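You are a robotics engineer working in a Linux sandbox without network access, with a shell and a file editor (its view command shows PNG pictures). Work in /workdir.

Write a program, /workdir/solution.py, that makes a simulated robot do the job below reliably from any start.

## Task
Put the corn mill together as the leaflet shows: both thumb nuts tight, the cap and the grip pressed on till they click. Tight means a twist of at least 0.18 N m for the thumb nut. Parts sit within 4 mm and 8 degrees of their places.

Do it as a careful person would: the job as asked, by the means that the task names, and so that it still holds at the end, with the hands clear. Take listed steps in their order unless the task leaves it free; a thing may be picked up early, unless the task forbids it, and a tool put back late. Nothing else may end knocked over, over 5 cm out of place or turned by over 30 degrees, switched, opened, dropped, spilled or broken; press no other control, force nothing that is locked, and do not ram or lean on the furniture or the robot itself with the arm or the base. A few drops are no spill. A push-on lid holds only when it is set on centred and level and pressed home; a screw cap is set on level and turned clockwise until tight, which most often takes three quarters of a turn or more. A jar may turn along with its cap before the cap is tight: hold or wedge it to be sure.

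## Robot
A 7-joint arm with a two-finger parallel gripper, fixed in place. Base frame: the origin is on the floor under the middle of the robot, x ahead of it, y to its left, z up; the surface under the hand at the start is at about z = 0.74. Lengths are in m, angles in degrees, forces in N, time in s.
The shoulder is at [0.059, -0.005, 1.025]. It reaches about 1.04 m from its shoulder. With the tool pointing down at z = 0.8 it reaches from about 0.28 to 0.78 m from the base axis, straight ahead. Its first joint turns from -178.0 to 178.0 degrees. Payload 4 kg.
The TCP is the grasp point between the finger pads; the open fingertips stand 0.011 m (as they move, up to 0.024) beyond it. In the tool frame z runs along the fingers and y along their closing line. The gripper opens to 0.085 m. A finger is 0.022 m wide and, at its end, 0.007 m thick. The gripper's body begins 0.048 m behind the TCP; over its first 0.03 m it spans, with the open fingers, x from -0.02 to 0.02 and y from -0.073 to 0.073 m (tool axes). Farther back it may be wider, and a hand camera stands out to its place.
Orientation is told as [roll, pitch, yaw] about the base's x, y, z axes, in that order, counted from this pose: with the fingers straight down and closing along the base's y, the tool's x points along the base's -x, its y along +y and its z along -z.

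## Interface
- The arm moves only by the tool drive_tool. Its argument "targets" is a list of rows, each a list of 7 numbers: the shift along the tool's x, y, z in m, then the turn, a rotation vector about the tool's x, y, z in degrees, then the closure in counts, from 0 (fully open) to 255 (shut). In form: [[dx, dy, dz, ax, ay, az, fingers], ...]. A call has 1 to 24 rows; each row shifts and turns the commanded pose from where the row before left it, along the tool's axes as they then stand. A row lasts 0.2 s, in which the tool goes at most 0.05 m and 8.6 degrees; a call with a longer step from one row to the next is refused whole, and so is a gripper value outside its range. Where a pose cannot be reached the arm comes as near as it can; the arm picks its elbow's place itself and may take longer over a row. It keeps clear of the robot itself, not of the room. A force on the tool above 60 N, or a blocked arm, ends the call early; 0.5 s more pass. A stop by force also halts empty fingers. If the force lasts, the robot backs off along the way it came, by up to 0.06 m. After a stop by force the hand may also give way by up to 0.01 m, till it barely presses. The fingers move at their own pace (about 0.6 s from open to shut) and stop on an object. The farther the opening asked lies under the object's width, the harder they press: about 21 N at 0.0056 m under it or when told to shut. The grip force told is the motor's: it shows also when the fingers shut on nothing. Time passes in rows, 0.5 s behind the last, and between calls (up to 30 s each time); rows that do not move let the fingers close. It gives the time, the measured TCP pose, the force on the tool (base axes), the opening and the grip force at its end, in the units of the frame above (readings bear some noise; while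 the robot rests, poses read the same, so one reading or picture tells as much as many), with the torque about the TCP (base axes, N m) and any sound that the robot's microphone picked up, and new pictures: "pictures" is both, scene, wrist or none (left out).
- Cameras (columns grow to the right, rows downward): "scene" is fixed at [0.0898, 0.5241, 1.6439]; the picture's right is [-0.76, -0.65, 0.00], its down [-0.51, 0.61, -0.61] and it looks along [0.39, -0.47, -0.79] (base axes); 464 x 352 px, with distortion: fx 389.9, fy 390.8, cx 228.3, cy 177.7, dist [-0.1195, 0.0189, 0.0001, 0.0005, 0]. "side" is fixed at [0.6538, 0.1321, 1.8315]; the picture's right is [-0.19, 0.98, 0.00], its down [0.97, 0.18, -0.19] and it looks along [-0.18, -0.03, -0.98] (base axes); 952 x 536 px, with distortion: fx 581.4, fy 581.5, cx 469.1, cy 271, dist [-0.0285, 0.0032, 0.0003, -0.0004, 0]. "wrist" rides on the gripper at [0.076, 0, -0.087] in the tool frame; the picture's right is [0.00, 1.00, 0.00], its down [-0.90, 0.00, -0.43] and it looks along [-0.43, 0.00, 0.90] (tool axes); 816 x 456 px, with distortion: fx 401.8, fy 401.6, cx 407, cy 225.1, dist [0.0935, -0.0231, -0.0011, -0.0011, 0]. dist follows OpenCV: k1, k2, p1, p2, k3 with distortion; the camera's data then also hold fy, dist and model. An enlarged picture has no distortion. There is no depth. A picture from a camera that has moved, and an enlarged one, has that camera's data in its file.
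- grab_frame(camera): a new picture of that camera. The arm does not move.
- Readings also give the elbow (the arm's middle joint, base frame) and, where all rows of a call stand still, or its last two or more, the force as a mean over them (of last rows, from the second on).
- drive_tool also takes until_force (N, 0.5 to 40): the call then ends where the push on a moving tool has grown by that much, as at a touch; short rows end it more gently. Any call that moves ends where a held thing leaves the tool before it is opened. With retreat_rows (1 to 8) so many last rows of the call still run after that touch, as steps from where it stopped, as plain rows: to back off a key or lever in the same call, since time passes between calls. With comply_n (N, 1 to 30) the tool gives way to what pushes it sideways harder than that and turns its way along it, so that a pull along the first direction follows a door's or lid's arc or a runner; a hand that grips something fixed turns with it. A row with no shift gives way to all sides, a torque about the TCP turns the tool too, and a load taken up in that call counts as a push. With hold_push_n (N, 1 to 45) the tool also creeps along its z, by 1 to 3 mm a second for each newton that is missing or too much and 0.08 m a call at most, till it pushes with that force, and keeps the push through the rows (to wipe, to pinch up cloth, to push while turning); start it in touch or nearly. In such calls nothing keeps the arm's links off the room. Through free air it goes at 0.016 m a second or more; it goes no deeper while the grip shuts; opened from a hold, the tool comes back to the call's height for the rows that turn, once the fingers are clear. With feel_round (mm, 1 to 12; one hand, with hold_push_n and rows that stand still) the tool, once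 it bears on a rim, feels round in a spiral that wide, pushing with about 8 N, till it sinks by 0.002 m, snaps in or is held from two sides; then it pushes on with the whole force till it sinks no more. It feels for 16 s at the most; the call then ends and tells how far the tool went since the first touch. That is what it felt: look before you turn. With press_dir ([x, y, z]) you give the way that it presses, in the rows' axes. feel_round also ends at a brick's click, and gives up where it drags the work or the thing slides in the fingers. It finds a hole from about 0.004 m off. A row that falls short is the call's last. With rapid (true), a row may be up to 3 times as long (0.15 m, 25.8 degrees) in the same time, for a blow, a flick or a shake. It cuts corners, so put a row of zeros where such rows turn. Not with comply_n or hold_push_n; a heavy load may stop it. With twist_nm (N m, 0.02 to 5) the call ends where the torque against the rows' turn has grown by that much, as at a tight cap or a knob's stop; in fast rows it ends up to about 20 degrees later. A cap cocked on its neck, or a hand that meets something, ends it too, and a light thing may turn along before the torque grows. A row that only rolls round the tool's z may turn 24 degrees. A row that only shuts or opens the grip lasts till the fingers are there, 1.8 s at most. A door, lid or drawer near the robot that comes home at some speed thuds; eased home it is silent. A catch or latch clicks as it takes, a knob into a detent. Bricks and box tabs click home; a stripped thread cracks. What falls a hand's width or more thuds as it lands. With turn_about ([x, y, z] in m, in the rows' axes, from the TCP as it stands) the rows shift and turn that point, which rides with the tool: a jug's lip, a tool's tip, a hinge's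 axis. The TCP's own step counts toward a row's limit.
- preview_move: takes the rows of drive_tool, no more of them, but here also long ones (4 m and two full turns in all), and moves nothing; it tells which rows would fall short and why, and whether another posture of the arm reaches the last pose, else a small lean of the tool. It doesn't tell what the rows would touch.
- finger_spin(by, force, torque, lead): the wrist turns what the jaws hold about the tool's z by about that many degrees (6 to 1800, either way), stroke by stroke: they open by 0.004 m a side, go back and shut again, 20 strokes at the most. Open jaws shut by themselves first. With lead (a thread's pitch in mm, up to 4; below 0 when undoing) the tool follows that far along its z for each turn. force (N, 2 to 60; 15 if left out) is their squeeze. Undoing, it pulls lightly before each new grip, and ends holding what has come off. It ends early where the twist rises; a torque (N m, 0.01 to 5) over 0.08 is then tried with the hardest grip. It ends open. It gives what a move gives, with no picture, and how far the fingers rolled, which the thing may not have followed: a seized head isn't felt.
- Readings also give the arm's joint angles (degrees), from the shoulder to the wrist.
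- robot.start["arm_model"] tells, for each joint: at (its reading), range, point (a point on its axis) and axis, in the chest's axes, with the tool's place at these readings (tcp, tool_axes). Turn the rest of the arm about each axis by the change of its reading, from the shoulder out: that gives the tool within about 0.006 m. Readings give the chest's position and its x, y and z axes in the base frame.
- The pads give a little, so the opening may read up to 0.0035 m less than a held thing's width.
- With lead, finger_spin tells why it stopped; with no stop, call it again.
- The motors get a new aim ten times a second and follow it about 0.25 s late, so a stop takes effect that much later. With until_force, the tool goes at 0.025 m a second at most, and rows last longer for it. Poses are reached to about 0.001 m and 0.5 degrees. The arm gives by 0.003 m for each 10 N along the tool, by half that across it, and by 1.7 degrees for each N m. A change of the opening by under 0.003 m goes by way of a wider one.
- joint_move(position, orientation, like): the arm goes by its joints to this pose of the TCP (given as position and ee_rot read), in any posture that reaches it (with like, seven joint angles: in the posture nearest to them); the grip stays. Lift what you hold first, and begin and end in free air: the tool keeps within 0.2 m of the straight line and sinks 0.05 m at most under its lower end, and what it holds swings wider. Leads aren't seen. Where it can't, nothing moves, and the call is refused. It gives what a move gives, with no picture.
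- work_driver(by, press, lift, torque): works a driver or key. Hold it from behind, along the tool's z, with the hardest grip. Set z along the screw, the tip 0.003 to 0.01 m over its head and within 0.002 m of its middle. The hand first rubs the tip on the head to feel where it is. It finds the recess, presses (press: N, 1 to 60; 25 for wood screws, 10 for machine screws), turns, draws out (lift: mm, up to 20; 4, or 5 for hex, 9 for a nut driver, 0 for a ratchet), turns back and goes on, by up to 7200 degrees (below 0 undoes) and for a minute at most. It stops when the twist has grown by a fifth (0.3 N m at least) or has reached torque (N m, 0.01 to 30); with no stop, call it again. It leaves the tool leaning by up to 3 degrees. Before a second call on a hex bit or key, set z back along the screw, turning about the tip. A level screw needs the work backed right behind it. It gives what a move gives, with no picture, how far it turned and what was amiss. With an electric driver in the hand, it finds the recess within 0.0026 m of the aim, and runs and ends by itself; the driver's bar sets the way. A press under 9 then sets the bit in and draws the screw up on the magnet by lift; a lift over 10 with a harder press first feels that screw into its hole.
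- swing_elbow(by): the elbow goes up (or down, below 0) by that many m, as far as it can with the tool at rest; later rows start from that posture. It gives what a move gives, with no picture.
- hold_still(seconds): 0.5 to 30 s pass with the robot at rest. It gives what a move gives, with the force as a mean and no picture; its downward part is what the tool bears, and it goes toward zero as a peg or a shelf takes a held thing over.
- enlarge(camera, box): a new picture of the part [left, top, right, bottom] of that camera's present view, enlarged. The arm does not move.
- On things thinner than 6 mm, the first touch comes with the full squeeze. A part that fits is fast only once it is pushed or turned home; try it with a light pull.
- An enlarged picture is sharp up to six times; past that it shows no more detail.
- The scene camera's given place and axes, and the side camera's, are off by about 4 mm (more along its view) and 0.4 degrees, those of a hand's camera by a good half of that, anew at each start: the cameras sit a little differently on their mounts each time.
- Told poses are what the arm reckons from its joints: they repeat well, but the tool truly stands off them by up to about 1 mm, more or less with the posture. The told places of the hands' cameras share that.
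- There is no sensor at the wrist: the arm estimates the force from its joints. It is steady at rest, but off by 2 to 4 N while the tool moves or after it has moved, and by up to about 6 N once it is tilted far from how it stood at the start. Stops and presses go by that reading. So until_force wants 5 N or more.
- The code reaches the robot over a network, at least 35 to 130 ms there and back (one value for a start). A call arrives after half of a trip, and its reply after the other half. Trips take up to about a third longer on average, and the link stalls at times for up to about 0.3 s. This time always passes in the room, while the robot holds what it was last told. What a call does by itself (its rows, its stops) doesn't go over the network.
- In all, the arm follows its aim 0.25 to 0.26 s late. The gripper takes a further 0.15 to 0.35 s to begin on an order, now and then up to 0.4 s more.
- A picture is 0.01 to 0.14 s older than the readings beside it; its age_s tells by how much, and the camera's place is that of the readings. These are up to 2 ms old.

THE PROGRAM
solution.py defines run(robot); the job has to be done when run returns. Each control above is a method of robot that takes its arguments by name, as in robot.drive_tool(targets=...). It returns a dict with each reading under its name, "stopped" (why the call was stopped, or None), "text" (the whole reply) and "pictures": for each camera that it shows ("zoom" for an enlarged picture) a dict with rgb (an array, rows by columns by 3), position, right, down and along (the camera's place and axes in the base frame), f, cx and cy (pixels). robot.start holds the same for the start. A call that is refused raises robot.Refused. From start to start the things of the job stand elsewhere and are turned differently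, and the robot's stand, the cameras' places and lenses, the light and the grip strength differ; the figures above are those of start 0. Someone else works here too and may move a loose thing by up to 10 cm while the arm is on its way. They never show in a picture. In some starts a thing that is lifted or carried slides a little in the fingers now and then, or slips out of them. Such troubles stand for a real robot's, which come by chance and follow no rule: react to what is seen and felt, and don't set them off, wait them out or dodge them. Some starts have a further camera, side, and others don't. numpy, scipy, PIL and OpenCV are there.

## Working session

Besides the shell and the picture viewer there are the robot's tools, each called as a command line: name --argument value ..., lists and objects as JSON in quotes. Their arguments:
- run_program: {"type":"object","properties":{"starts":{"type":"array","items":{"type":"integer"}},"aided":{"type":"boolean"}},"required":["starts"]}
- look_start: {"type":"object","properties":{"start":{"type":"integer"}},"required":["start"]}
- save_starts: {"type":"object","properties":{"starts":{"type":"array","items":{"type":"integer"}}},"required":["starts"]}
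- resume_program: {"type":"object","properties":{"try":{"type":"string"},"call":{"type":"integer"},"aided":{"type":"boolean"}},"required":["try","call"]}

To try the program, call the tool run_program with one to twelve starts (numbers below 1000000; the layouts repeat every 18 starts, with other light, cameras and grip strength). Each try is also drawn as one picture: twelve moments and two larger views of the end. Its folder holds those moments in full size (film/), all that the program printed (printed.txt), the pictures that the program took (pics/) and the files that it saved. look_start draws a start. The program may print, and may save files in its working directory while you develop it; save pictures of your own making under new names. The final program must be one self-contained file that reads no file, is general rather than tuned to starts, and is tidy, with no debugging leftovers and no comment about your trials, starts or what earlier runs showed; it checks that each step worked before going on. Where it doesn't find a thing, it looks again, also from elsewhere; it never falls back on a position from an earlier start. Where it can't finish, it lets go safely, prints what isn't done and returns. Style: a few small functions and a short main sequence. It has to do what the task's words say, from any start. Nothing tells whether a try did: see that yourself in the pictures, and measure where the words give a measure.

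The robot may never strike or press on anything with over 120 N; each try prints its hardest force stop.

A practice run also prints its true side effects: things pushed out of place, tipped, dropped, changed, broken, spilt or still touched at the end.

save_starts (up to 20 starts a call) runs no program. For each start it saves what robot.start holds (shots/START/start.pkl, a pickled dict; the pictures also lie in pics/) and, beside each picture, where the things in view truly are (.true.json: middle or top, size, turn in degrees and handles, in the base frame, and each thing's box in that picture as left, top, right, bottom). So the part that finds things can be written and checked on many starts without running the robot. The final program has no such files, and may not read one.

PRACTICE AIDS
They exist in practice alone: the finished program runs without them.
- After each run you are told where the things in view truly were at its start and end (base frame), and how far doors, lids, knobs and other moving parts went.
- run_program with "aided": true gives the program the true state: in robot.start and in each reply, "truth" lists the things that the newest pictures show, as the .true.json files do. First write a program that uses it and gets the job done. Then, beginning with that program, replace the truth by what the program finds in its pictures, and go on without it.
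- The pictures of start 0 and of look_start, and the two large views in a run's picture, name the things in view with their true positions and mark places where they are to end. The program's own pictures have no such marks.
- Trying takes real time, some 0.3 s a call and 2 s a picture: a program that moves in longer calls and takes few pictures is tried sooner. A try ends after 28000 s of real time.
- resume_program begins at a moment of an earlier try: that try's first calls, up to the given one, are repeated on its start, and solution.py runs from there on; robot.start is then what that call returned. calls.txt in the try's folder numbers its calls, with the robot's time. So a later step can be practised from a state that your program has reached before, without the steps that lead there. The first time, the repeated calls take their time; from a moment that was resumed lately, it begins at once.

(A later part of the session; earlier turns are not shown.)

```bash
cd /workdir; cat src/40_arm.py src/50_bench.py
```

```text
# ---------------------------------------------------------------- the arm

DOWN = np.diag([-1.0, 1.0, -1.0])


class Trouble(Exception):
    """A step did not work as planned."""


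def blend(a, b, share):
    turned = cv2.Rodrigues(share * rotvec(a[:3, :3].T @ b[:3, :3]))[0]
    return pose(a[:3, 3] + share * (b[:3, 3] - a[:3, 3]), a[:3, :3] @ turned)


def line(a, b, step, degrees=8.0):
    count = int(max(np.linalg.norm(b[:3, 3] - a[:3, 3]) / step, angle_of(inverse(a) @ b) / degrees)) + 1
    return [blend(a, b, (i + 1) / count) for i in range(count)]


def backed(T, by):
    return shifted(T, -by * T[:3, 2])


class Arm:
    """Moves the tool; aim is the commanded pose, which the rows of a call build on."""

    def __init__(self, robot):
        self.robot, self.reading, self.opening, self.clicked = robot, robot.start, OPEN, False
        self.aim = self.pose
        model = robot.start["arm_model"]
        points = np.array([*model["point"], model["tcp"]]) + robot.start["chest position"]
        self.shoulder = np.r_[points[0, :2], points[1, 2]]
        self.upper, self.fore, self.wrist = (np.linalg.norm(points[i + 2] - points[i]) for i in (1, 3, 5))

    @property
    def pose(self):
        return pose(self.reading["position"], Rotation.from_euler("xyz", self.reading["ee_rot"], True).as_matrix() @ DOWN)

    @property
    def width(self):
        return self.reading["width"] / MM

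    def joints(self, T):
        """The six angles of the elbow-up posture for a tool pose, and how far (m) the wrist is stretched."""
        span = T[:3, 3] - self.wrist * T[:3, 2] - self.shoulder
        length = np.linalg.norm(span)
        elbow = np.arccos(np.clip((length ** 2 - self.upper ** 2 - self.fore ** 2) / (2 * self.upper * self.fore), -1, 1))
        lift = np.arccos(span[2] / length) - np.arctan2(self.fore * np.sin(elbow), self.upper + self.fore * np.cos(elbow))
        R = (turn(Z, heading(span)) @ turn(Y, np.degrees(lift + elbow))).T @ T[:3, :3]
        wrist = np.arctan2(R[1, 2], R[0, 2]), np.arccos(np.clip(R[2, 2], -1, 1)), np.arctan2(-R[2, 1], R[2, 0])
        return np.r_[heading(span), np.degrees([lift, elbow, *wrist])], length

    def tool_at(self, q):
        upper = turn(Z, q[0]) @ turn(Y, q[1])
        fore = upper @ turn(Y, q[2])
        R = fore @ turn(Z, q[3]) @ turn(Y, q[4]) @ turn(Z, q[5] + 180)
        return pose(self.shoulder + self.upper * upper[:, 2] + self.fore * fore[:, 2] + self.wrist * R[:, 2], R)

    def strain(self, T):
        """Zero for a pose in easy reach, one and more for a pose out of reach."""
        q, length = self.joints(T)
        return max(0, (length - self.upper - self.fore + 0.04) / 0.034, (q[2] - 128) / 12, (abs(q[3]) - 60) / 40,
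                   (q[4] - 102) / 11, (30 - q[4]) / 15, (abs(q[5]) - 135) / 25)

    def call(self, control, **arguments):
        """Calls one of the robot's controls and keeps its readings. Returns why it was stopped, or None."""
        try:
            self.reading = getattr(self.robot, control)(**arguments)
        except self.robot.Refused as refusal:
            raise Trouble(f"{control} was refused: {refusal}") from refusal
        self.clicked |= "snap" in str(self.reading.get("heard"))
        return self.reading["stopped"]

    def drive(self, path, **options):
        """Follows poses one row apart. Returns whether a touch ended that early."""
        counts = int(np.clip(round(3 * (OPEN - self.opening)), 0, 255))
        for i in range(0, len(path), 24):
            poses = [self.aim, *path[i:i + 24]]
            steps = [inverse(a) @ b for a, b in zip(poses, poses[1:])]
            rows = [[*d[:3, 3].tolist(), *np.degrees(rotvec(d[:3, :3])).tolist(), counts] for d in steps]
            stopped = self.call("drive_tool", targets=rows, **options)
            self.aim = poses[-1]
            if stopped:
                self.resume(poses)
                if "as much as was asked" not in stopped:
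                    raise Trouble(f"the arm was stopped: {stopped}")
                return True
        return False

    def resume(self, poses):
        """Sets the aim after a call that ended somewhere along these poses."""
        here = self.pose
        nearest = min(poses, key=lambda T: np.linalg.norm(T[:3, 3] - here[:3, 3]) + angle_of(inverse(T) @ here) * MM)
        self.aim = pose(here[:3, 3], (nearest if angle_of(inverse(nearest) @ here) < 1.5 else here)[:3, :3])

    def follow(self, path, **options):
        """A move through free air."""
        self.drive(path, **options)
        off = inverse(self.aim) @ self.pose
        if np.linalg.norm(off[:3, 3]) > 1.5 * MM or angle_of(off) > 1:
            self.resume([self.aim])

    def move(self, T, step=0.04):
        self.follow(line(self.aim, T, step))

    def settle(self, T, point=np.zeros(3), within=0.3 * MM):
        """Brings a point of the tool to where the pose T has it, against the play of the joints."""
        for _ in range(5):
            error = apply(T, point) - apply(self.pose, point)
            if np.linalg.norm(error) < within:
                break
            self.drive(line(self.aim, shifted(self.aim, error), 0.02))

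    def feel(self, T, force=6, step=2 * MM):
        """Moves to T, unless a push of this force stops it twice in one place or with a click. Returns whether so."""
        for _ in range(6):
            before = self.pose[:3, 3]
            if not self.drive(line(self.aim, T, step, 2), until_force=force):
                return False
            if np.linalg.norm(self.pose[:3, 3] - before) < 1.2 * MM or self.clicked:
                break
        return True

    def feel_round(self, way):
        """Pushes a held thing that bears on a rim along a way, while feeling round for the opening."""
        self.call("drive_tool", targets=[[0, 0, 0, 0, 0, 0, 255]] * 3, hold_push_n=8, feel_round=3,
                  press_dir=(way @ self.aim[:3, :3]).tolist())
        self.resume([self.aim])

    def fingers(self, opening):
        self.opening = opening
        self.drive([self.aim])

    def unroll(self):
        """Rolls the last joint back to the middle of its range."""
        angle = self.reading["joint angles"][6]
        self.follow([self.aim @ pose(R=turn(Z, a)) for a in np.linspace(0, angle, int(abs(angle) / 20) + 2)[1:]])

    def twisted(self):
        """Whether the arm has left the elbow-up posture that the planning counts on."""
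        angles, q = self.reading["joint angles"], self.joints(self.pose)[0]
        return abs(angles[2]) > 60 or abs(angles[6] + q[5]) > 90 or angles[3] < 0 or angles[5] < 0

    def lift_elbow(self):
        """Swings the elbow back up if it has drifted to a side."""
        for _ in range(3):
            if 28 < abs(self.reading["joint angles"][2]) < 120 and self.reading["joint angles"][3] > 20:
                self.call("swing_elbow", by=0.3)

    def unwind(self, T):
        """Goes by the joints to this pose, in the elbow-up posture."""
        q = self.joints(T)[0]
        angles = Rotation.from_matrix(T[:3, :3] @ DOWN).as_euler("xyz", True)
        self.call("joint_move", position=T[:3, 3].tolist(), orientation=angles.tolist(),
                  like=[float(a) for a in (q[0], q[1], 0, q[2], -q[3], q[4], -q[5])])
        self.aim = T
        self.resume([T])

    def sweep(self, stops, step, degrees):
        """Poses through the stops, between which every joint turns the short and steady way."""
        path, marks = [], np.linspace(0, 1, 41)
        for a, b in zip(stops, stops[1:]):
            qa, qb = self.joints(a)[0], self.joints(b)[0]
            fine = [self.tool_at(qa + s * (qb - qa)) for s in marks]
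            rows = np.cumsum([0] + [max(np.linalg.norm((p - q)[:3, 3]) / step, angle_of(inverse(p) @ q) / degrees, 1e-9)
                                    for p, q in zip(fine, fine[1:])])
            shares = np.interp(np.linspace(0, rows[-1], int(rows[-1]) + 2)[1:-1], rows, marks)
            path += [self.tool_at(qa + s * (qb - qa)) for s in shares] + [b]
        return path


# ---------------------------------------------------------------- the bench: what stands where, and ways round it

HOVER = 0.02
Plan = collections.namedtuple("Plan", "cost grasp start spare goal")


def slant_cost(tools, roll=90):
    """What it costs to have the tool slant in these poses; its closing line may be roll degrees off level."""
    tilt = np.degrees(np.arccos(np.clip(-tools[..., 2, 2], -1, 1)))
    allowed = (tilt < 62) & (np.abs(tools[..., 2, 1]) <= np.sin(np.radians(roll)))
    return np.where(allowed, (tilt / 40) ** 2 + (tilt / 55) ** 4, np.inf)


class Bench:
    def __init__(self, robot):
        self.robot, self.arm, self.mount, self.lens = robot, Arm(robot), Mount(), robot.start["pictures"]["wrist"]
        self.mill, self.parts = Thing("mill", BODY, "grey", 180), mill_parts()
        self.leaflet, self.boards = Thing("leaflet", LEAFLET, "grey"), [Thing("board", BOARD, "wood", 90) for _ in "ab"]
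        self.leaflet.rests, self.napkin = tipped(X, -30), Thing("napkin", None, "red")
        self.tower = Thing("tower", TOWER, "grey")
        self.scenery, self.footing = [self.leaflet, self.napkin, self.tower, *self.boards], []
        self.held, self.hold, self.grasp, self.refused, self.bumps = None, None, None, [], []

    def loose(self):
        return [part for part in self.parts if not part.mounted]

    def shift_mill(self, T):
        for part in self.parts:
            if part.mounted:
                part.T = T @ inverse(self.mill.T) @ part.T
        self.mill.T = T

    def standing(self, *without):
        return [t for t in [self.mill, *self.parts, *self.scenery]
                if t.T is not None and t is not self.held and t not in without]

    def others(self, *without):
        return [(t.shape, t.T) for t in self.standing(*without)]

    def gap(self, shape, T, limit, without=(), table=True):
        """How near (m) a posed shape comes to the table and the things on it, up to the limit."""
        back = inverse(T)
        gap = min(limit, apply(T, shape.hull)[:, 2].min() - TABLE) if table else limit
        things = self.standing(*without)
        reach = shape.distance(apply(back, np.array([t.middle for t in things]))) if things else []
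        for thing, distance in zip(things, reach):
            if distance < thing.shape.radius + gap:
                gap = thing.shape.gap_to(apply(inverse(thing.T) @ T, shape.cloud), gap) if thing in self.scenery \
                    else shape.gap_to(apply(back @ thing.T, thing.shape.cloud), gap)
        return gap

    def passes(self, path, margin, floor=TABLE):
        """Whether the hand and its load keep the margin from everything, and stay over the floor level."""
        widths = {round(self.arm.width)} | (set() if self.held else {round(self.arm.opening)})
        bodies = [(hand(w), np.eye(4)) for w in widths] + ([(self.held.shape, self.hold)] if self.held else [])
        return all(self.arm.strain(T) < 1.35 and apply(T @ offset, shape.hull)[:, 2].min() > floor
                   and self.gap(shape, T @ offset, margin) >= margin for T in path for shape, offset in bodies)

    def raised(self, T, level):
        """The pose lifted toward a level as far as the joints allow, and drawn in as far as the reach asks."""
        arm, inward = self.arm, unit((self.arm.shoulder - T[:3, 3]) * [1, 1, 0])
        for height in np.linspace(max(level - T[2, 3], 0), 0, 9):
            lifted = shifted(T, height * Z)
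            while arm.joints(lifted)[1] > arm.upper + arm.fore - 0.012:
                lifted = shifted(lifted, 0.005 * inward)
            if arm.strain(lifted) < 1.2:
                break
        return lifted

    def routes(self, start, end):
        """Lists of poses in the air to sweep through, the lowest and most direct first."""
        def drawn_in(T, level):
            yaw = heading(swing(T[:3, 2], -Z) @ T[:3, 1]) - 90
            spot = self.arm.shoulder * [1, 1, 0] + 0.45 * unit((T[:3, 3] - self.arm.shoulder) * [1, 1, 0])
            return pose(spot + level * Z, turn(Z, yaw) @ DOWN)

        for detour in (False, True):
            for level in np.arange(min(start[2, 3], end[2, 3]), 1.25, 0.025):
                a, b = self.raised(start, level), self.raised(end, level)
                yield [a, drawn_in(a, level), drawn_in(b, level), b] if detour else [a, b]

    def way_to(self, T):
        """The stops of the best free route to a pose."""
        start = self.arm.aim
        for margin, floor in ((0.02, 0.035 if self.held else 0.1), (0.006, 0.02)):
            for stops in self.routes(start, T):
                slanted = [p for a, b in ((stops[0], start), (stops[-1], T)) for p in line(a, b, 0.02)[:-1]
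                           if np.linalg.norm((a - b)[:2, 3]) > 0.012]
                if self.passes(self.arm.sweep(stops, 0.025, 10), margin, TABLE + floor) and self.passes(slanted, 3 * MM):
                    return stops
        raise Trouble("no free way for the hand")

    def travel(self, T, opening=None):
        """Goes to a pose in free air, over whatever stands between; the fingers take a new opening on the way."""
        arm, start, before = self.arm, self.arm.aim, self.arm.opening
        arm.opening = after = before if opening is None else opening
        far = np.linalg.norm(T[:3, 3] - start[:3, 3]) > 0.1 or angle_of(inverse(start) @ T) > 20
        if not far and self.passes(line(start, T, 0.01, 4)[:-1], 3 * MM):
            return arm.move(T)
        stops = self.way_to(T)
        arm.lift_elbow()
        path = line(start, stops[0], 0.04)
        if after != before:
            arm.opening = before
            arm.follow(path)
            arm.opening, path = after, []
        path += [stops[0]] + arm.sweep(stops, *((0.04, 8) if self.held else (0.09, 18))) + [stops[-1]]
        arm.follow(path + line(stops[-1], T, 0.04), **({} if self.held else {"rapid": True}))
        arm.lift_elbow()

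    def picture(self, points=None, margin=0.01):
        """A new picture from the hand, enlarged on the points."""
        box = [0, 0, *self.lens["rgb"].shape[1::-1]]
        if points is not None:
            local = apply(inverse(self.arm.pose @ CAMERA), points)
            pixels = local[:, :2] / local[:, 2:] * self.lens["f"] + [self.lens["cx"], self.lens["cy"]]
            rim = margin * self.lens["f"] / local[:, 2].min()
            size = np.array(box[2:])
            low, high = np.clip(pixels.min(0) - rim, 0, size), np.clip(pixels.max(0) + rim, 0, size)
            half = size / 2 * np.clip(((high - low) / size).max(), 0.2, 1)
            middle = np.clip((low + high) / 2, half, size - half)
            box = [int(v) for v in (*(middle - half), *(middle + half))]
        view = View(self.robot.enlarge(camera="wrist", box=box)["pictures"]["zoom"], self.mount)
        view.tool = pose(self.arm.pose[:3, 3], view.told[:3, :3] @ CAMERA[:3, :3].T)
        view.told = view.tool @ CAMERA
        view.covers = [(hand(round(self.arm.width)), view.tool)]
        return view

    # ------------------------------------------------------------ choosing grasps

    def pose_cost(self, T):
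        strain = self.arm.strain(T) if slant_cost(T) < np.inf else 1
        return 1.5 * strain ** 2 + slant_cost(T) if strain < 1 else np.inf

    def bump_cost(self, T):
        """The cost of a pose like one in which a grasp has failed before."""
        return 2.5 * sum(np.linalg.norm(T[:3, 3] - B[:3, 3]) < 0.02 and angle_of(inverse(T) @ B) < 25 for B in self.bumps)

    def room_cost(self, thing, T, width, ways, spare):
        """The cost of the hand's nearness to things while it holds at T, and opens by spare mm a side."""
        wide, gap = min(round(width + 2 * spare), 85), 6 * MM
        for shape, at in [(hand(wide), T), (hand(round(width)), T)] + [(hand(wide), shifted(T, w)) for w in ways]:
            gap = self.gap(shape, at, gap, [thing], table=False)
            low = apply(at, shape.hull)[:, 2].min() - TABLE
            if min(gap, low) < 1.2 * MM:
                return np.inf
        return 2 * (1 - gap / (6 * MM)) ** 2

    def best(self, thing, width, tools, ways, spares, bound):
        """The cheapest of the tool poses at which to hold a thing: (cost, its index, spare)."""
        choice, costs = (bound, None, None), slant_cost(tools, thing.roll)
        for i in np.flatnonzero(costs < bound):
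            costs[i] = self.pose_cost(tools[i]) + self.bump_cost(tools[i])
        for i, (spare, extra) in itertools.product(np.argsort(costs), spares):
            if costs[i] + extra < choice[0]:
                path = ways(tools[i])
                if all(self.arm.strain(shifted(tools[i], w)) < 1 for w in path):
                    cost = costs[i] + extra + self.room_cost(thing, tools[i], width, path, spare)
                    choice = min(choice, (cost, i, spare), key=lambda c: c[0])
        return choice

    def best_place(self, thing, grasp, goals, entry, bound=np.inf):
        """The cheapest of the goals for a thing held by this grasp: (cost, goal or None)."""
        def ways(T):
            return [-s * T[:3, 2] for s in (0.015, 0.04)] + [(entry + HOVER * Z) * s for s in (0.15, 0.3, 0.6, 1)]

        cost, index, _ = self.best(thing, grasp.width, np.reshape(goals, (-1, 4, 4)) @ grasp.T, ways, [(2.5, 0)], bound)
        return cost, None if index is None else goals[index]

    def plan(self, thing, goals, entry=0 * Z, lean=180, bound=14, makeshift=False):
        """The cheapest way to take a thing to one of the goals, or None."""
        def ways(T):
            return [-s * T[:3, 2] for s in (0.012, 0.03, 0.06)] + [0.02 * Z] + [0.05 * Z] * makeshift

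        choice, goals = None, np.reshape(goals, (-1, 4, 4))
        starts = np.array([thing.T] if makeshift else thing.alike(thing.T))
        for grasp in pinches(thing.shape, thing.T) if makeshift else thing.grasps:
            spent = grasp.cost + slant_cost(goals @ grasp.T, thing.roll).min(initial=np.inf)
            if spent < bound and abs(grasp.lean) <= lean and grasp.misses(thing.shape, 3.5):
                spares = [(7, 0)] * grasp.misses(thing.shape, 7) + [(3.5, 0.6)]
                taking, index, spare = self.best(thing, grasp.width, starts @ grasp.take, ways, spares, bound - spent)
                if index is not None:
                    putting, goal = self.best_place(thing, grasp, goals, entry, bound - grasp.cost - taking)
                    if goal is not None:
                        bound = grasp.cost + taking + putting
                        choice = Plan(bound, grasp, starts[index], spare, goal)
        return choice
```

```bash
cd /workdir; cat src/55_look.py
```

```text
# ---------------------------------------------------------------- finding things

FLAT = spread([4, 4, 0.2], [0.05, 0.05, 3])
FREE = spread([4, 4, 3], [7, 7, 4])

# Rounds of pictures from above: azimuths, and the camera's distance from the shoulder and its height.
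ROUNDS = [((35, 15, -5, -25, -45, -65), 0.49, 1.30), ((-75, -55, -35, -15, 5, 25, 45), 0.36, 1.27),
          ((40, 12, -16, -44, -72), 0.62, 1.20)]


def level_under(bench, points):
    level = np.full(len(points), TABLE)
    for board in bench.boards:
        if board.T is not None:
            over = (np.abs(apply(inverse(board.T), points)[:, :2]) < BOARD.high[:2] - MM).all(1)
            level[over] = TABLE + BOARD.high[2]
    return level


def levels_near(bench, spot, reach=0.012):
    return np.unique(level_under(bench, spot + reach * np.array([turn(Z, a) @ X for a in range(0, 360, 30)])))


def leanings(bench, thing, T):
    """The poses in which a thing near T may lean on the edge of a board."""
    found, middle = [], apply(T, thing.shape.middle)
    for side in (side for board in bench.boards if board.T is not None for side in board.alike(board.T)):
        out, along, _ = (apply(inverse(side) @ T, thing.shape.hull) - BOARD.high * X).T
        if out.min() < 8 * MM and out.max() > -4 * MM and np.abs(along).min() < BOARD.high[1]:
            for angle in (6, 15, 24) if thing.shape.radius > 0.04 else (15, 30, 45):
                leaned = pose(middle, turn(side[:3, 1], angle)) @ shifted(T, -middle)
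                points = apply(leaned, thing.shape.cloud)
                found.append(shifted(leaned, Z * (level_under(bench, points) - points[:, 2]).max()))
    return found


def showing(thing, T, views):
    """The three nearest of the views that show a thing at T."""
    views = [v for v in views if v.shows(apply(T, thing.shape.hull[::5])).mean() > 0.4]
    return sorted(views, key=lambda v: np.linalg.norm(v.T[:3, 3] - T[:3, 3]))[:3]


def refit(bench, thing, T, views):
    """Fits a thing near T to pictures from above: (pose, score)."""
    views = showing(thing, T, views)
    return fit(thing.shape, T, views, FLAT, (4, 2, 1), bench.others(thing, *bench.boards)) if views else (T, 0)


def likeliest(bench, survey, thing):
    """The pose that the survey suggests for a thing, or None."""
    loose, found = thing in bench.parts, []
    taken = [(b.middle, 0.2) for b in bench.boards if b.T is not None and thing in bench.boards]
    for rest, level in itertools.product(range(len(thing.rests)), (0, BOARD.high[2]) if loose else (0,)):
        for score, T in survey.proposals(thing, rest, TABLE + level, 10):
            middle = apply(T, thing.shape.middle)
            if loose:
                score -= 0.1 * (rest > 0) + 2 * max(np.linalg.norm(middle - bench.mill.middle) - 0.5, 0)
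                score -= 0.15 * (np.abs(levels_near(bench, middle) - TABLE - level).min() > MM)
            if all(np.linalg.norm(spot - middle) > room for spot, room in taken + thing.misses):
                found.append((score, T))
    found.sort(key=lambda c: -c[0])
    best = (0.8 if loose else 1.0, None)
    for score, T in (c for c in found[:7] if c[0] > found[0][0] - 0.3):
        T, matched = refit(bench, thing, T, survey.views)
        best = max(best, (score + matched, T), key=lambda c: c[0])
    return best[1]


def locate(bench, views):
    """Gives a rough pose to each thing that has none; what is known hides its place from the rest."""
    survey, hiding = Survey(views), []
    order = sorted(bench.parts, key=lambda p: (p.T is None, p.name == "spindle", -p.shape.radius))
    for thing in [bench.leaflet, bench.mill, bench.napkin, *bench.boards, *order]:
        if thing.T is None:
            survey.cover(hiding)
            hiding = []
            if thing is bench.napkin:
                thing.shape, thing.T = survey.napkin()
            else:
                thing.T = likeliest(bench, survey, thing)
        if thing is bench.mill and thing.T is None:
            return
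        if thing.T is not None and thing not in bench.boards:
            hiding.append((thing.shape, thing.T))


def guesses(bench, thing, T, middle):
    """The poses in which a thing may lie that was seen from afar, turned about as in T, with its middle there."""
    if thing.shape.radius < 0.04:
        turns = [turn(Z, a) @ R for R in thing.rests for a in range(0, 360, 360 if abs(R[2, 2]) > 0.99 else 30)]
    else:
        turns = [T[:3, :3], turn(Z, 180) @ T[:3, :3]][:1 + (thing.period == 360)]
    flat = [thing.resting(R, middle, level) for level in levels_near(bench, middle) for R in turns]
    leaning = [T for start in flat[:1 + (thing.period == 360)] for T in leanings(bench, thing, start)]
    return [*flat, *leaning, pose(middle - T[:3, :3] @ thing.shape.middle, T[:3, :3])]


def overturned(bench, thing, T):
    """The other ways in which a long thing may lie along the same line as at T."""
    def course(R):
        flat = thing.shape.cloud @ R[:2].T
        return heading(np.linalg.svd(flat - flat.mean(0), full_matrices=False)[2][0])

    middle = apply(T, thing.shape.middle)
    return [thing.resting(turn(Z, course(T[:3, :3]) - course(R) + a) @ R, middle, level)
            for R in thing.rests for a in (0, 180) for level in levels_near(bench, middle)]


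def steady(bench, thing, T, supports):
    """Whether a thing at T has the table, a board or one of the supports under it on all sides of its middle."""
    points = apply(T, thing.shape.cloud)
    gaps = np.min([points[:, 2] - level_under(bench, points)] + [
        t.shape.distance(apply(inverse(t.T), points)) for t in supports
        if np.linalg.norm(t.middle - points[0]) < t.shape.radius + 2 * thing.shape.radius], 0)
    feet = cv2.convexHull(np.float32(points[gaps < max(gaps.min(), 0) + 4 * MM, :2]))
    return cv2.pointPolygonTest(feet, tuple(points.mean(0)[:2]), True) > -6 * MM


def best_fit(bench, thing, starts, views):
    """The best of the fits from these poses: (pose, score). Things that float, sink in or would topple score less."""
    others = bench.others(thing, *bench.boards)
    vague = [t for t in bench.standing(*bench.boards) if not t.score or t is thing]
    known = bench.standing(*vague, *bench.boards)

    def judged(start, reaches):
        T, matched = fit(thing.shape, start, views, FREE, reaches, others)
        taken = any(np.linalg.norm(apply(T, thing.shape.middle) - t.middle) < 0.01 for t in known if t.shape is thing.shape)
        unsound = 40 * max(abs(bench.gap(thing.shape, T, 0.02, vague)) - 2 * MM, 0) + taken
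        return T, matched - unsound - 0.12 * (not steady(bench, thing, T, known))

    def evidence(found):
        eyes = [apply(inverse(found[0]), view.T[:3, 3]) for view in views]
        return (found[1] - 0.12) * sum(thing.shape.outline(eye)[:, 13].sum() for eye in eyes)

    rough = sorted((judged(T, (4, 2.5, 1.2)) for T in starts), key=evidence)
    T, score = max((judged(T, (2, 1, 0.6, 0.4)) for T, _ in rough[-3:]), key=evidence)
    R = thing.levelled(T)
    if angle_of(R.T @ T[:3, :3]) < 4:
        middle, bottom = apply(T, thing.shape.middle), apply(T, thing.shape.hull)[:, 2].min()
        level = min(levels_near(bench, middle), key=lambda z: abs(z - bottom))
        flat, matched = fit(thing.shape, thing.resting(R, middle, level), views, FLAT, (1.5, 0.7, 0.4), others)
        if matched > score - 0.04:
            return flat, matched
    return T, score


def look_at(bench, points, distance, wish, margin=0.025):
    """A picture of the points from that distance; wish gives the cost of the camera's orientation."""
    arm, middle, choices = bench.arm, (points.min(0) + points.max(0)) / 2, []
    for slant, azimuth in [(0, 0), *itertools.product((22, 42), range(0, 360, 30))]:
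        for roll in range(0, 360, 30):
            R = turn(Z, azimuth) @ turn(Y, slant) @ turn(Z, roll) @ DOWN
            T = pose(middle - distance * R[:, 2], R) @ inverse(CAMERA)
            choices.append((bench.pose_cost(T) + angle_of(inverse(arm.aim) @ T) / 120 + wish(R), T))
    for cost, T in sorted(choices, key=lambda c: c[0]):
        if cost < np.inf and bench.passes([T], 0.03, TABLE + 0.145):
            bench.travel(T)
            return bench.picture(points, margin)
    raise Trouble("no place to look from")


def two_looks(bench, part, T, distance=0.33):
    """Two pictures of a part at T, from sides on which little hides it."""
    points, others = apply(T, part.shape.hull), bench.others(part, *bench.scenery)
    spots = apply(T, part.shape.cloud[::len(part.shape.cloud) // 40])

    @functools.cache
    def hidden(along):
        eye = points.mean(0) - distance * np.array(along)
        return np.any([shape.hides(apply(inverse(at), spots), apply(inverse(at), eye)) for shape, at in others], 0).mean()

    def look(wish):
        return look_at(bench, points, distance, lambda R: wish(R[:, 2]) + 4 * hidden(tuple(R[:, 2].round(3))))

    first = look(lambda along: abs(between(along, -Z) - 22) / 50)
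    return [first, look(lambda along: max(0, 40 - between(along, first.T[:3, 2])) / 10)]


def inspect(bench, part):
    """Looks closely at a roughly found part; it may turn out to be its like, or nothing."""
    rough, middle, views = part.T, part.middle, two_looks(bench, part, part.T)
    kinds = {p.shape: p for p in [*bench.loose(), part] if p is part or p.tint == part.tint == "brass" and not p.score}
    part.T = None
    fits = {p: best_fit(bench, p, guesses(bench, p, rough, middle), views) for p in kinds.values()}
    if all(score < part.good + 0.1 for _, score in fits.values()):
        T, heap = fits[part][0], Heap(part, middle, views, bench.others(part))
        fits[part] = best_fit(bench, part, [T, *overturned(bench, part, T), *heap.guesses(0.03)], views)
    found = max(fits, key=lambda p: fits[p][1])
    T, score = fits[found]
    note(bench, f"inspect {part.name}: {found.name} {score:.2f} at {T[:3, 3].round(3)} tilt {tilt_of(T):.0f}")
    if score < found.good:
        part.misses.append((middle, 0.02))
    else:
        part.T, found.T, found.score = found.T, T, score
        bench.footing.append(T[:3, 3])


def rummage(bench, part, middle):
    """Looks from all sides for a part that may have fallen on or against something near a spot, or into its place."""
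    middle, home = np.r_[middle[:2], TABLE + 0.08], bench.mill.T @ part.home
    points = middle + np.array(list(itertools.product((-0.13, 0.13), (-0.13, 0.13), (-0.08, 0.08))))
    views = [look_at(bench, points, 0.38, lambda R: between(R[:, 2], turn(Z, azimuth) @ [0.6, 0, -1]) / 15)
             for azimuth in (-110, -30, 30, 110)]
    starts = Heap(part, middle, views, bench.others(part)).guesses(0.15)
    T, score = best_fit(bench, part, starts + [shifted(home, height * MM * Z) for height in (0, 6, 17)], views)
    note(bench, f"rummage {part.name} {score:.2f} at {((inverse(bench.mill.T) @ T)[:3, 3] / MM).round()} tilt {tilt_of(T):.0f}", (part, middle, views))
    if score > 0.6 * part.good:
        part.T = T
        inspect(bench, part)


def openness(bench, T, views):
    """Above zero if the drawer's opening shows where it would with the mill at T, below zero if a wall does."""
    contrasts = []
    for view in views:
        reds = []
        for xs in ((-20, -10, 0, 10, 20), (-55, -45, -38, 38, 45, 55)):
            points = apply(T, np.array([(x, -60.5, z) for x in xs for z in range(18, 44, 4)]) * MM)
            seen = view.shows(points, [(BODY, T), *bench.others(bench.mill)])
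            if seen.mean() > 0.4 and between(view.T[:3, 3] - points[0], -T[:3, 1]) < 78:
                reds.append(np.median(sample(view.rgb, view.project(points[seen])[0])[:, 0]) + 8.0)
        if len(reds) == 2:
            contrasts.append(np.log(reds[1] / reds[0]) - 0.3)
    return np.median(contrasts) if contrasts else 0


def inspect_mill(bench):
    """Finds the mill's exact pose and its front from three sides, and corrects the camera's mount on the way."""
    mill, views = bench.mill, []
    for way in ((0, -1, -1), (0, 0, -1), (0, 1, -1)):
        def wish(R):
            return between(R[:, 2], mill.T[:3, :3] @ way) / 15 + sum(
                max(0, 80 - between(R[:, 0], v.T[:3, 0])) / 40 for v in views)
        views.append(look_at(bench, apply(mill.T, BODY.hull), 0.36, wish, 0.015))
    for yaw in (0, 7, -7, 14, -14):
        T, score = fit(BODY, mill.T @ pose(R=turn(Z, yaw)), views, FLAT, (5, 3, 1.5, 0.7), bench.others(mill))
        if score > 0.45:
            break
    if score > 0.3:
        T, score = fit(BODY, T, views, FLAT, (3, 1.5, 0.7, 0.4), bench.others(mill), learn=True)
    fronts = [(openness(bench, side, views), side) for side in mill.alike(T)]
    note(bench, f"mill {score:.2f} at {T[:3, 3].round(4)} {heading(T[:3, 0]):.1f} {[round(f[0], 2) for f in fronts]}")
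    if score < 0.4 or not (bench.parts[0].mounted or abs(fronts[0][0] - fronts[1][0]) > 0.1):
        raise Trouble("the mill does not show clearly")
    bench.shift_mill(T if bench.parts[0].mounted else max(fronts, key=lambda f: f[0])[1])
    mill.score = score


def go_overhead(bench, azimuth, distance, height):
    """Lifts the hand and takes it over the table for a picture, open and in the arm's usual posture."""
    arm, R = bench.arm, turn(Z, azimuth) @ turn(Y, -7) @ turn(Z, 90) @ DOWN
    T = pose(arm.shoulder * [1, 1, 0] + turn(Z, azimuth) @ [distance, 0, height], R) @ inverse(CAMERA)
    if arm.aim[2, 3] < 1.1:
        arm.move(bench.raised(arm.aim, 1.12))
    if arm.opening < OPEN:
        arm.fingers(OPEN)
    try:
        arm.unwind(T)
    except Trouble:
        arm.unroll()
        bench.travel(T)


def forget_moved(bench, views):
    """Drops the poses of the things that the views do not show in their places."""
    for thing in bench.standing(bench.leaflet, bench.napkin, *(p for p in bench.parts if p.mounted)):
        T, matched = refit(bench, thing, thing.T, views)
        if showing(thing, T, views) and (matched < 0.3 or np.linalg.norm(T[:3, 3] - thing.T[:3, 3]) > 5 * MM):
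            note(bench, f"forgetting {thing.name} {matched:.2f}")
            thing.T = thing.score = None


def search(bench, wanted):
    """Looks over the table, round after round, till the mill and the wanted parts are found."""
    views, before = [], bench.mill.T
    for part in bench.parts:
        part.misses = []
    for azimuths, distance, height in ROUNDS:
        for azimuth in azimuths:
            go_overhead(bench, azimuth, distance, height)
            views.append(bench.picture())
        if len(views) == len(azimuths):
            forget_moved(bench, views)
        for _ in range(2):
            locate(bench, views)
            if bench.mill.T is None:
                break
            if not bench.mill.score:
                if before is not None:
                    now, bench.mill.T = bench.mill.T, before
                    bench.shift_mill(min(bench.mill.alike(now), key=lambda T: angle_of(inverse(before) @ T)))
                inspect_mill(bench)
            while rough := [p for p in bench.loose() if p.T is not None and not p.score]:
                inspect(bench, min(rough, key=lambda p: np.linalg.norm(p.middle - bench.arm.aim[:3, 3])))
            if all(part.score for part in wanted):
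                return
        for part in wanted[:1] if bench.mill.score else ():
            aside = part.fell is not None and np.linalg.norm((part.fell - bench.mill.middle)[:2]) > 0.1
            for spot in [part.fell] * bool(aside) + [bench.mill.middle]:
                if not part.score:
                    rummage(bench, part, spot)
        if all(part.score for part in wanted):
            return
    missing = [t.name for t in (bench.mill, *wanted) if not t.score]
    if not bench.mill.score or not wanted[0].score:
        raise Trouble(f"not found: {', '.join(missing)}")


def unwind(bench):
    go_overhead(bench, ROUNDS[0][0][0], *ROUNDS[0][1:])


def calibrate(bench):
    """Corrects the camera's mount by how it sees the finger pads."""
    unwind(bench)
    view = bench.picture()
    view.covers = []
    fit(pads(bench.arm.width), view.tool, [view], spread(0.01, 0.01), (4, 3, 2, 1, 0.5, 0.4), learn=True)
```

```bash
cd /workdir; cat src/60_handle.py
```

```text
# ---------------------------------------------------------------- taking and putting

def forget(thing):
    thing.T, thing.score, thing.mounted = None, None, False


def pick_up(bench, part, plan):
    """Takes a part as planned, after a last look at it. Returns the plan's goal."""
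    arm, grasp, part.T = bench.arm, plan.grasp, plan.start
    depth = fingertip(grasp.width) * MM - apply(inverse(grasp.take), part.shape.hull)[:, 2].min()
    bench.travel(bench.raised(backed(part.T @ grasp.take, max(0.06, depth + 0.012)), 0),
                 min(grasp.width + 2 * plan.spare, OPEN))
    view = bench.picture(apply(part.T, part.shape.hull), 0.02)
    T, matched = fit(part.shape, part.T, [view], spread([3, 3, 0.3], [0.3, 0.3, 3]), others=bench.others(part))
    note(bench, f"pick {part.name} cost {plan.cost:.1f} lean {grasp.lean} seen {matched:.2f}/{part.score:.2f} {((T - part.T)[:3, 3] / MM).round(1)}")
    if matched < 0.55 * part.score:
        forget(part)
        raise Trouble(f"the {part.name} is not where it was")
    part.T, tool = T, T @ grasp.take
    bench.bumps.append(tool)
    for T in (backed(tool, 0.022), tool):
        if arm.feel(T, 8, 5 * MM) and np.linalg.norm(arm.pose[:3, 3] - tool[:3, 3]) > 2.5 * MM:
            forget(part)
            raise Trouble(f"the fingers met something on their way to the {part.name}")
        arm.settle(T, within=0.5 * MM)
    arm.fingers(0)
    bench.grasp = grasp
    if not holding(bench) or arm.width > grasp.width + 2.5:
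        note(bench, f" width {arm.width:.1f}")
        forget(part)
        raise Trouble(f"the fingers did not shut on the {part.name} as they should")
    bench.held, bench.hold = part, inverse(grasp.T)
    arm.move(shifted(arm.aim, 0.02 * Z), 0.01)
    bench.bumps.pop()
    return plan.goal


def holding(bench):
    return bench.arm.width > max(0.7 * bench.grasp.width - 1.5, 1.5) and bench.arm.reading["grip_force"] > 8


def check_hold(bench, view):
    """Finds how the part lies in the fingers, also if it has slid or turned in them."""
    part, pinch = bench.held, view.tool @ pose((fingertip(bench.arm.width) - 6) * MM * Z)
    expected, others = view.tool @ bench.hold, bench.others()

    def tried(start, loose, reaches):
        return fit(part.shape, start, [view], loose, reaches, others, view.tool[:3, :3],
                   pivot=apply(inverse(start), pinch[:3, 3]))

    if not holding(bench):
        raise Trouble(f"the {part.name} has left the fingers")
    T, matched = tried(expected, spread([1.2, 0.3, 0.7], [0.3, 1.5, 0.3]), (2, 1, 0.5, 0.3))
    first = better = matched
    if matched < max(0.8 * part.score, 0.56):
        loose = spread([3, 0.3, 3], [4, 6, 1])
        starts = [pinch @ pose(np.array([x, 0, z]) * MM, turn(Y, a)) @ inverse(pinch) @ expected
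                  for x in (-6, 0, 6) for z in np.arange(-2, 0.5 * part.shape.high[2] / MM + 12, 6)
                  for a in (-20, -8, 0, 8, 20)]
        rough = sorted((tried(start, loose, (3, 1.5)) for start in starts), key=lambda c: -c[1])
        slid, better = max((tried(start, loose, (1.5, 0.7, 0.4)) for start, _ in rough[:8]), key=lambda c: c[1])
        if better > 1.25 * matched + 0.04:
            T, matched = slid, better
    change = inverse(view.tool) @ T @ inverse(bench.hold)
    note(bench, f" hold {first:.2f} {better:.2f} w {bench.arm.width:.1f} {(change[:3, 3] / MM).round(1)} {np.degrees(rotvec(change[:3, :3])).round(1)}")
    if matched > 0.3:
        bench.hold = inverse(view.tool) @ T


def hover(bench, goal, entry):
    """Holds the part clear of its goal, and sees how it lies in the fingers. Returns the picture of both."""
    part = bench.held
    bench.travel(shifted(goal, entry + HOVER * Z) @ inverse(bench.hold))
    view = bench.picture(np.vstack([apply(T, part.shape.hull) for T in (bench.arm.pose @ bench.hold, goal)]), 0.025)
    check_hold(bench, view)
    view.covers.append((part.shape, view.tool @ bench.hold))
    return view


def present_grasp(bench):
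    return Grasp(inverse(bench.hold), bench.grasp.width, 0, 0)


def insist_on_grasp(bench, goal, entry):
    """Objects to a part that has slid so far in the fingers that the hand cannot take it to its goal."""
    slip = bench.grasp.T @ bench.hold
    degrees, aside = (7, 7 * MM) if bench.held.shape.radius > 0.035 else (4, 2.5 * MM)
    slid = max(tilt_of(slip) / degrees, np.linalg.norm(slip[:2, 3]) / aside)
    if slid > 2 or slid > 1 and bench.best_place(bench.held, present_grasp(bench), [goal], entry)[1] is None:
        raise Trouble(f"the {bench.held.name} has slid in the fingers")


def aim_at(bench, goal, base, view):
    """The goal on a base, as the base's place in the picture has it."""
    loose = spread([1.2, 1.2, 0.2], [0.05, 0.05, 0.3 if base is bench.mill else 3])
    T, matched = fit(base.shape, base.T, [view], loose, (2, 1, 0.5, 0.3), bench.others(base))
    note(bench, f" base {matched:.2f} {((T - base.T)[:3, 3] / MM).round(1)}")
    if matched < 0.3:
        bench.mill.score = None
        raise Trouble(f"the {base.name} is not where it was")
    return T @ inverse(base.T) @ goal


def lower(bench, goal, heights, up=Z, beyond=7 * MM):
    """Lowers the held part till it rests, taking aim anew over each height. Returns how far over the goal it is."""
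    arm, tool = bench.arm, goal @ inverse(bench.hold)
    for height in heights:
        if arm.feel(shifted(tool, (height + 4 * MM) * up), step=5 * MM):
            break
        arm.settle(shifted(tool, (height + 4 * MM) * up), bench.hold[:3, 3])
    else:
        arm.feel(shifted(tool, -beyond * up))
    note(bench, f" down {(((arm.pose @ bench.hold) - goal)[:3, 3] / MM).round(1)}")
    return height_over(bench, goal, up)


def height_over(bench, goal, up=Z):
    if not holding(bench):
        raise Trouble(f"the {bench.held.name} has left the fingers")
    return (bench.arm.pose @ bench.hold - goal)[:3, 3] @ up


def let_go(bench):
    arm, part = bench.arm, bench.held
    part.T, bench.held = arm.pose @ bench.hold, None
    arm.fingers(min(bench.grasp.width + 6, OPEN))
    arm.feel(backed(arm.aim, 0.02), 12, 5 * MM)
    arm.move(bench.raised(backed(arm.aim, 0.045), 0), 0.02)


def put_down(bench, goal):
    """Sets the held part on the table at the goal, and looks how it came to rest."""
    part = bench.held
    hover(bench, goal, 0 * Z)
    if abs(lower(bench, goal, [0.002], beyond=0.02)) > 0.017:
        bench.refused.append((PILLAR, pose(goal[:3, 3])))
        raise Trouble(f"the {part.name} found no level place")
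    let_go(bench)
    view = bench.picture(apply(goal, part.shape.hull), 0.02)
    part.T, matched = fit(part.shape, goal, [view], FLAT, others=bench.others(part))
    note(bench, f" put {matched:.2f} {((part.T - goal)[:3, 3] / MM).round(1)}")
    if matched < 0.8 * part.score or tilt_of(goal) > 10:
        part.score = None
        inspect(bench, part)


def in_the_way(shape, T, zones, margin):
    return any(zone.gap_to(apply(inverse(place) @ T, shape.cloud), margin) < margin for zone, place in zones)


def free_spots(bench, part, zones):
    """Spots on the table in easy reach, outside the zones; the roomiest and handiest come first."""
    known = np.vstack([apply(t.T, t.shape.hull) for t in bench.standing()] + bench.footing)
    table, spots = cv2.boxPoints(cv2.minAreaRect(np.float32(known[:, :2]))), []
    for reach, azimuth in itertools.product(np.arange(0.34, 0.65, 0.02), range(-85, 60, 3)):
        spot = bench.arm.shoulder * [1, 1, 0] + turn(Z, azimuth) @ [reach, 0, TABLE]
        if cv2.pointPolygonTest(table, tuple(spot[:2]), True) > 0 and len(levels_near(bench, spot, 0.025)) == 1:
            room = min([bench.gap(PILLAR, pose(spot), 0.09, [part, *bench.boards], False)] +
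                       [0.03 + zone.gap_to(apply(inverse(T), spot + PILLAR.cloud), 1) for zone, T in zones])
            if room > 0.042:
                spots.append((2 * abs(reach - 0.48) + 0.4 * np.linalg.norm(spot - part.middle) - 6 * room, spot))
    return [spot for _, spot in sorted(spots, key=lambda c: c[0])]


def free_places(bench, part, zones, rest=np.eye(3)):
    """Poses in which a part rests level and clear of everything, on a few spots."""
    def fits(T):
        points = apply(T, part.shape.hull)
        rim = np.vstack([points + 0.008 * way for way in (X, -X, Y, -Y)])
        return np.ptp(level_under(bench, rim)) == 0 and not in_the_way(part.shape, T, zones, 0.014) \
            and bench.gap(part.shape, T, 0.03, [part, *bench.boards], False) >= 0.03

    places, used = [], []
    for spot in free_spots(bench, part, zones):
        if len(used) < 4 and all(np.linalg.norm(spot - other) > 0.07 for other in used):
            turned = (part.resting(turn(Z, yaw) @ rest, spot, levels_near(bench, spot)[0]) for yaw in range(0, 360, 30))
            if found := list(filter(fits, turned)):
                places += found
                used.append(spot)
    return places


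def leading_on(bench, part, places, *onward):
    """The best few of the places from which a part can go on; onward holds the terms of that plan."""
    now, found = part.T, []
    for part.T in places:
        if len(found) < 8 and (plan := bench.plan(part, *onward)):
            found.append((plan.cost, shifted(part.T, 2 * MM * Z)))
    part.T = now
    return [T for _, T in sorted(found, key=lambda c: c[0])[:4]]


def way_up(bench, part, zones, onward):
    """The plan that stands a part upright on a free place, or else brings it a step nearer to that."""
    places = free_places(bench, part, zones)
    if onward and tilt_of(part.T) < 3:
        places = leading_on(bench, part, places, *onward) or places
    plan = bench.plan(part, places)
    if plan or tilt_of(part.T) < 45:
        return plan
    places += [T for R in part.rocks for T in free_places(bench, part, zones, R)]
    lying = min(part.rests, key=lambda R: between(R[2], part.T[2, :3]))
    for rests in (part.rests[1:], [lying], []):
        if plan := bench.plan(part, places):
            return plan
        places = [T for R in rests for T in leading_on(bench, part, free_places(bench, part, zones, R), places)]


def set_aside(bench, part, zones=(), onward=()):
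    """Stands a part upright on a free place, or lays it halfway there, or moves a neighbour that hems it in."""
    zones = [*zones, *bench.refused, *drawer_way(bench, bench.mill.T)]
    if plan := way_up(bench, part, zones, onward):
        return put_down(bench, pick_up(bench, part, plan))
    gaps = [(p.shape.distance(apply(inverse(p.T), part.middle)), p) for p in bench.loose() if p.score and p is not part]
    for gap, neighbour in sorted(gaps, key=lambda c: c[0]):
        around = Shape([rod(part.shape.radius / MM + 80, -50, 100)]), pose(part.middle)
        if gap < part.shape.radius + 0.08 and (
                plan := bench.plan(neighbour, free_places(bench, neighbour, [*zones, around]))):
            return put_down(bench, pick_up(bench, neighbour, plan))
    if plan := bench.plan(part, free_places(bench, part, zones, part.levelled(part.T)), bound=18, makeshift=True):
        return put_down(bench, pick_up(bench, part, plan))
    raise Trouble(f"no way to take hold of the {part.name}")


def fetch(bench, part, goals, entry):
    """Takes a part so that it can go to one of the goals, by way of a free place if it lies badly. Returns that goal."""
    for dearest in (6, 8, 8, 8, 8, 8):
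        if not part.score:
            search(bench, [part])
        if plan := bench.plan(part, goals, entry, part.lean, dearest):
            return pick_up(bench, part, plan)
        set_aside(bench, part, onward=(goals, entry, part.lean, 8))
    raise Trouble(f"no grasp takes the {part.name} to its place")


def recover(bench):
    """Gets the hand empty and clear of everything after a trouble."""
    arm, part = bench.arm, bench.held
    if part and holding(bench):
        arm.move(bench.raised(arm.aim, arm.aim[2, 3] + 0.04), 0.01)
        grasp, zones = present_grasp(bench), bench.refused + drawer_way(bench, bench.mill.T)
        goals = (bench.best_place(part, grasp, free_places(bench, part, zones, rest), 0 * Z)[1] for rest in part.rests)
        put_down(bench, next((goal for goal in goals if goal is not None), part.T))
    else:
        if part:
            forget(part)
            part.fell = apply(arm.pose @ bench.hold, part.shape.middle)
        bench.held = None
        arm.fingers(min(max(arm.width + 6, arm.opening), OPEN))
        arm.feel(backed(arm.aim, 0.02), 12, 5 * MM)
    arm.move(bench.raised(arm.aim, 1.06))
```

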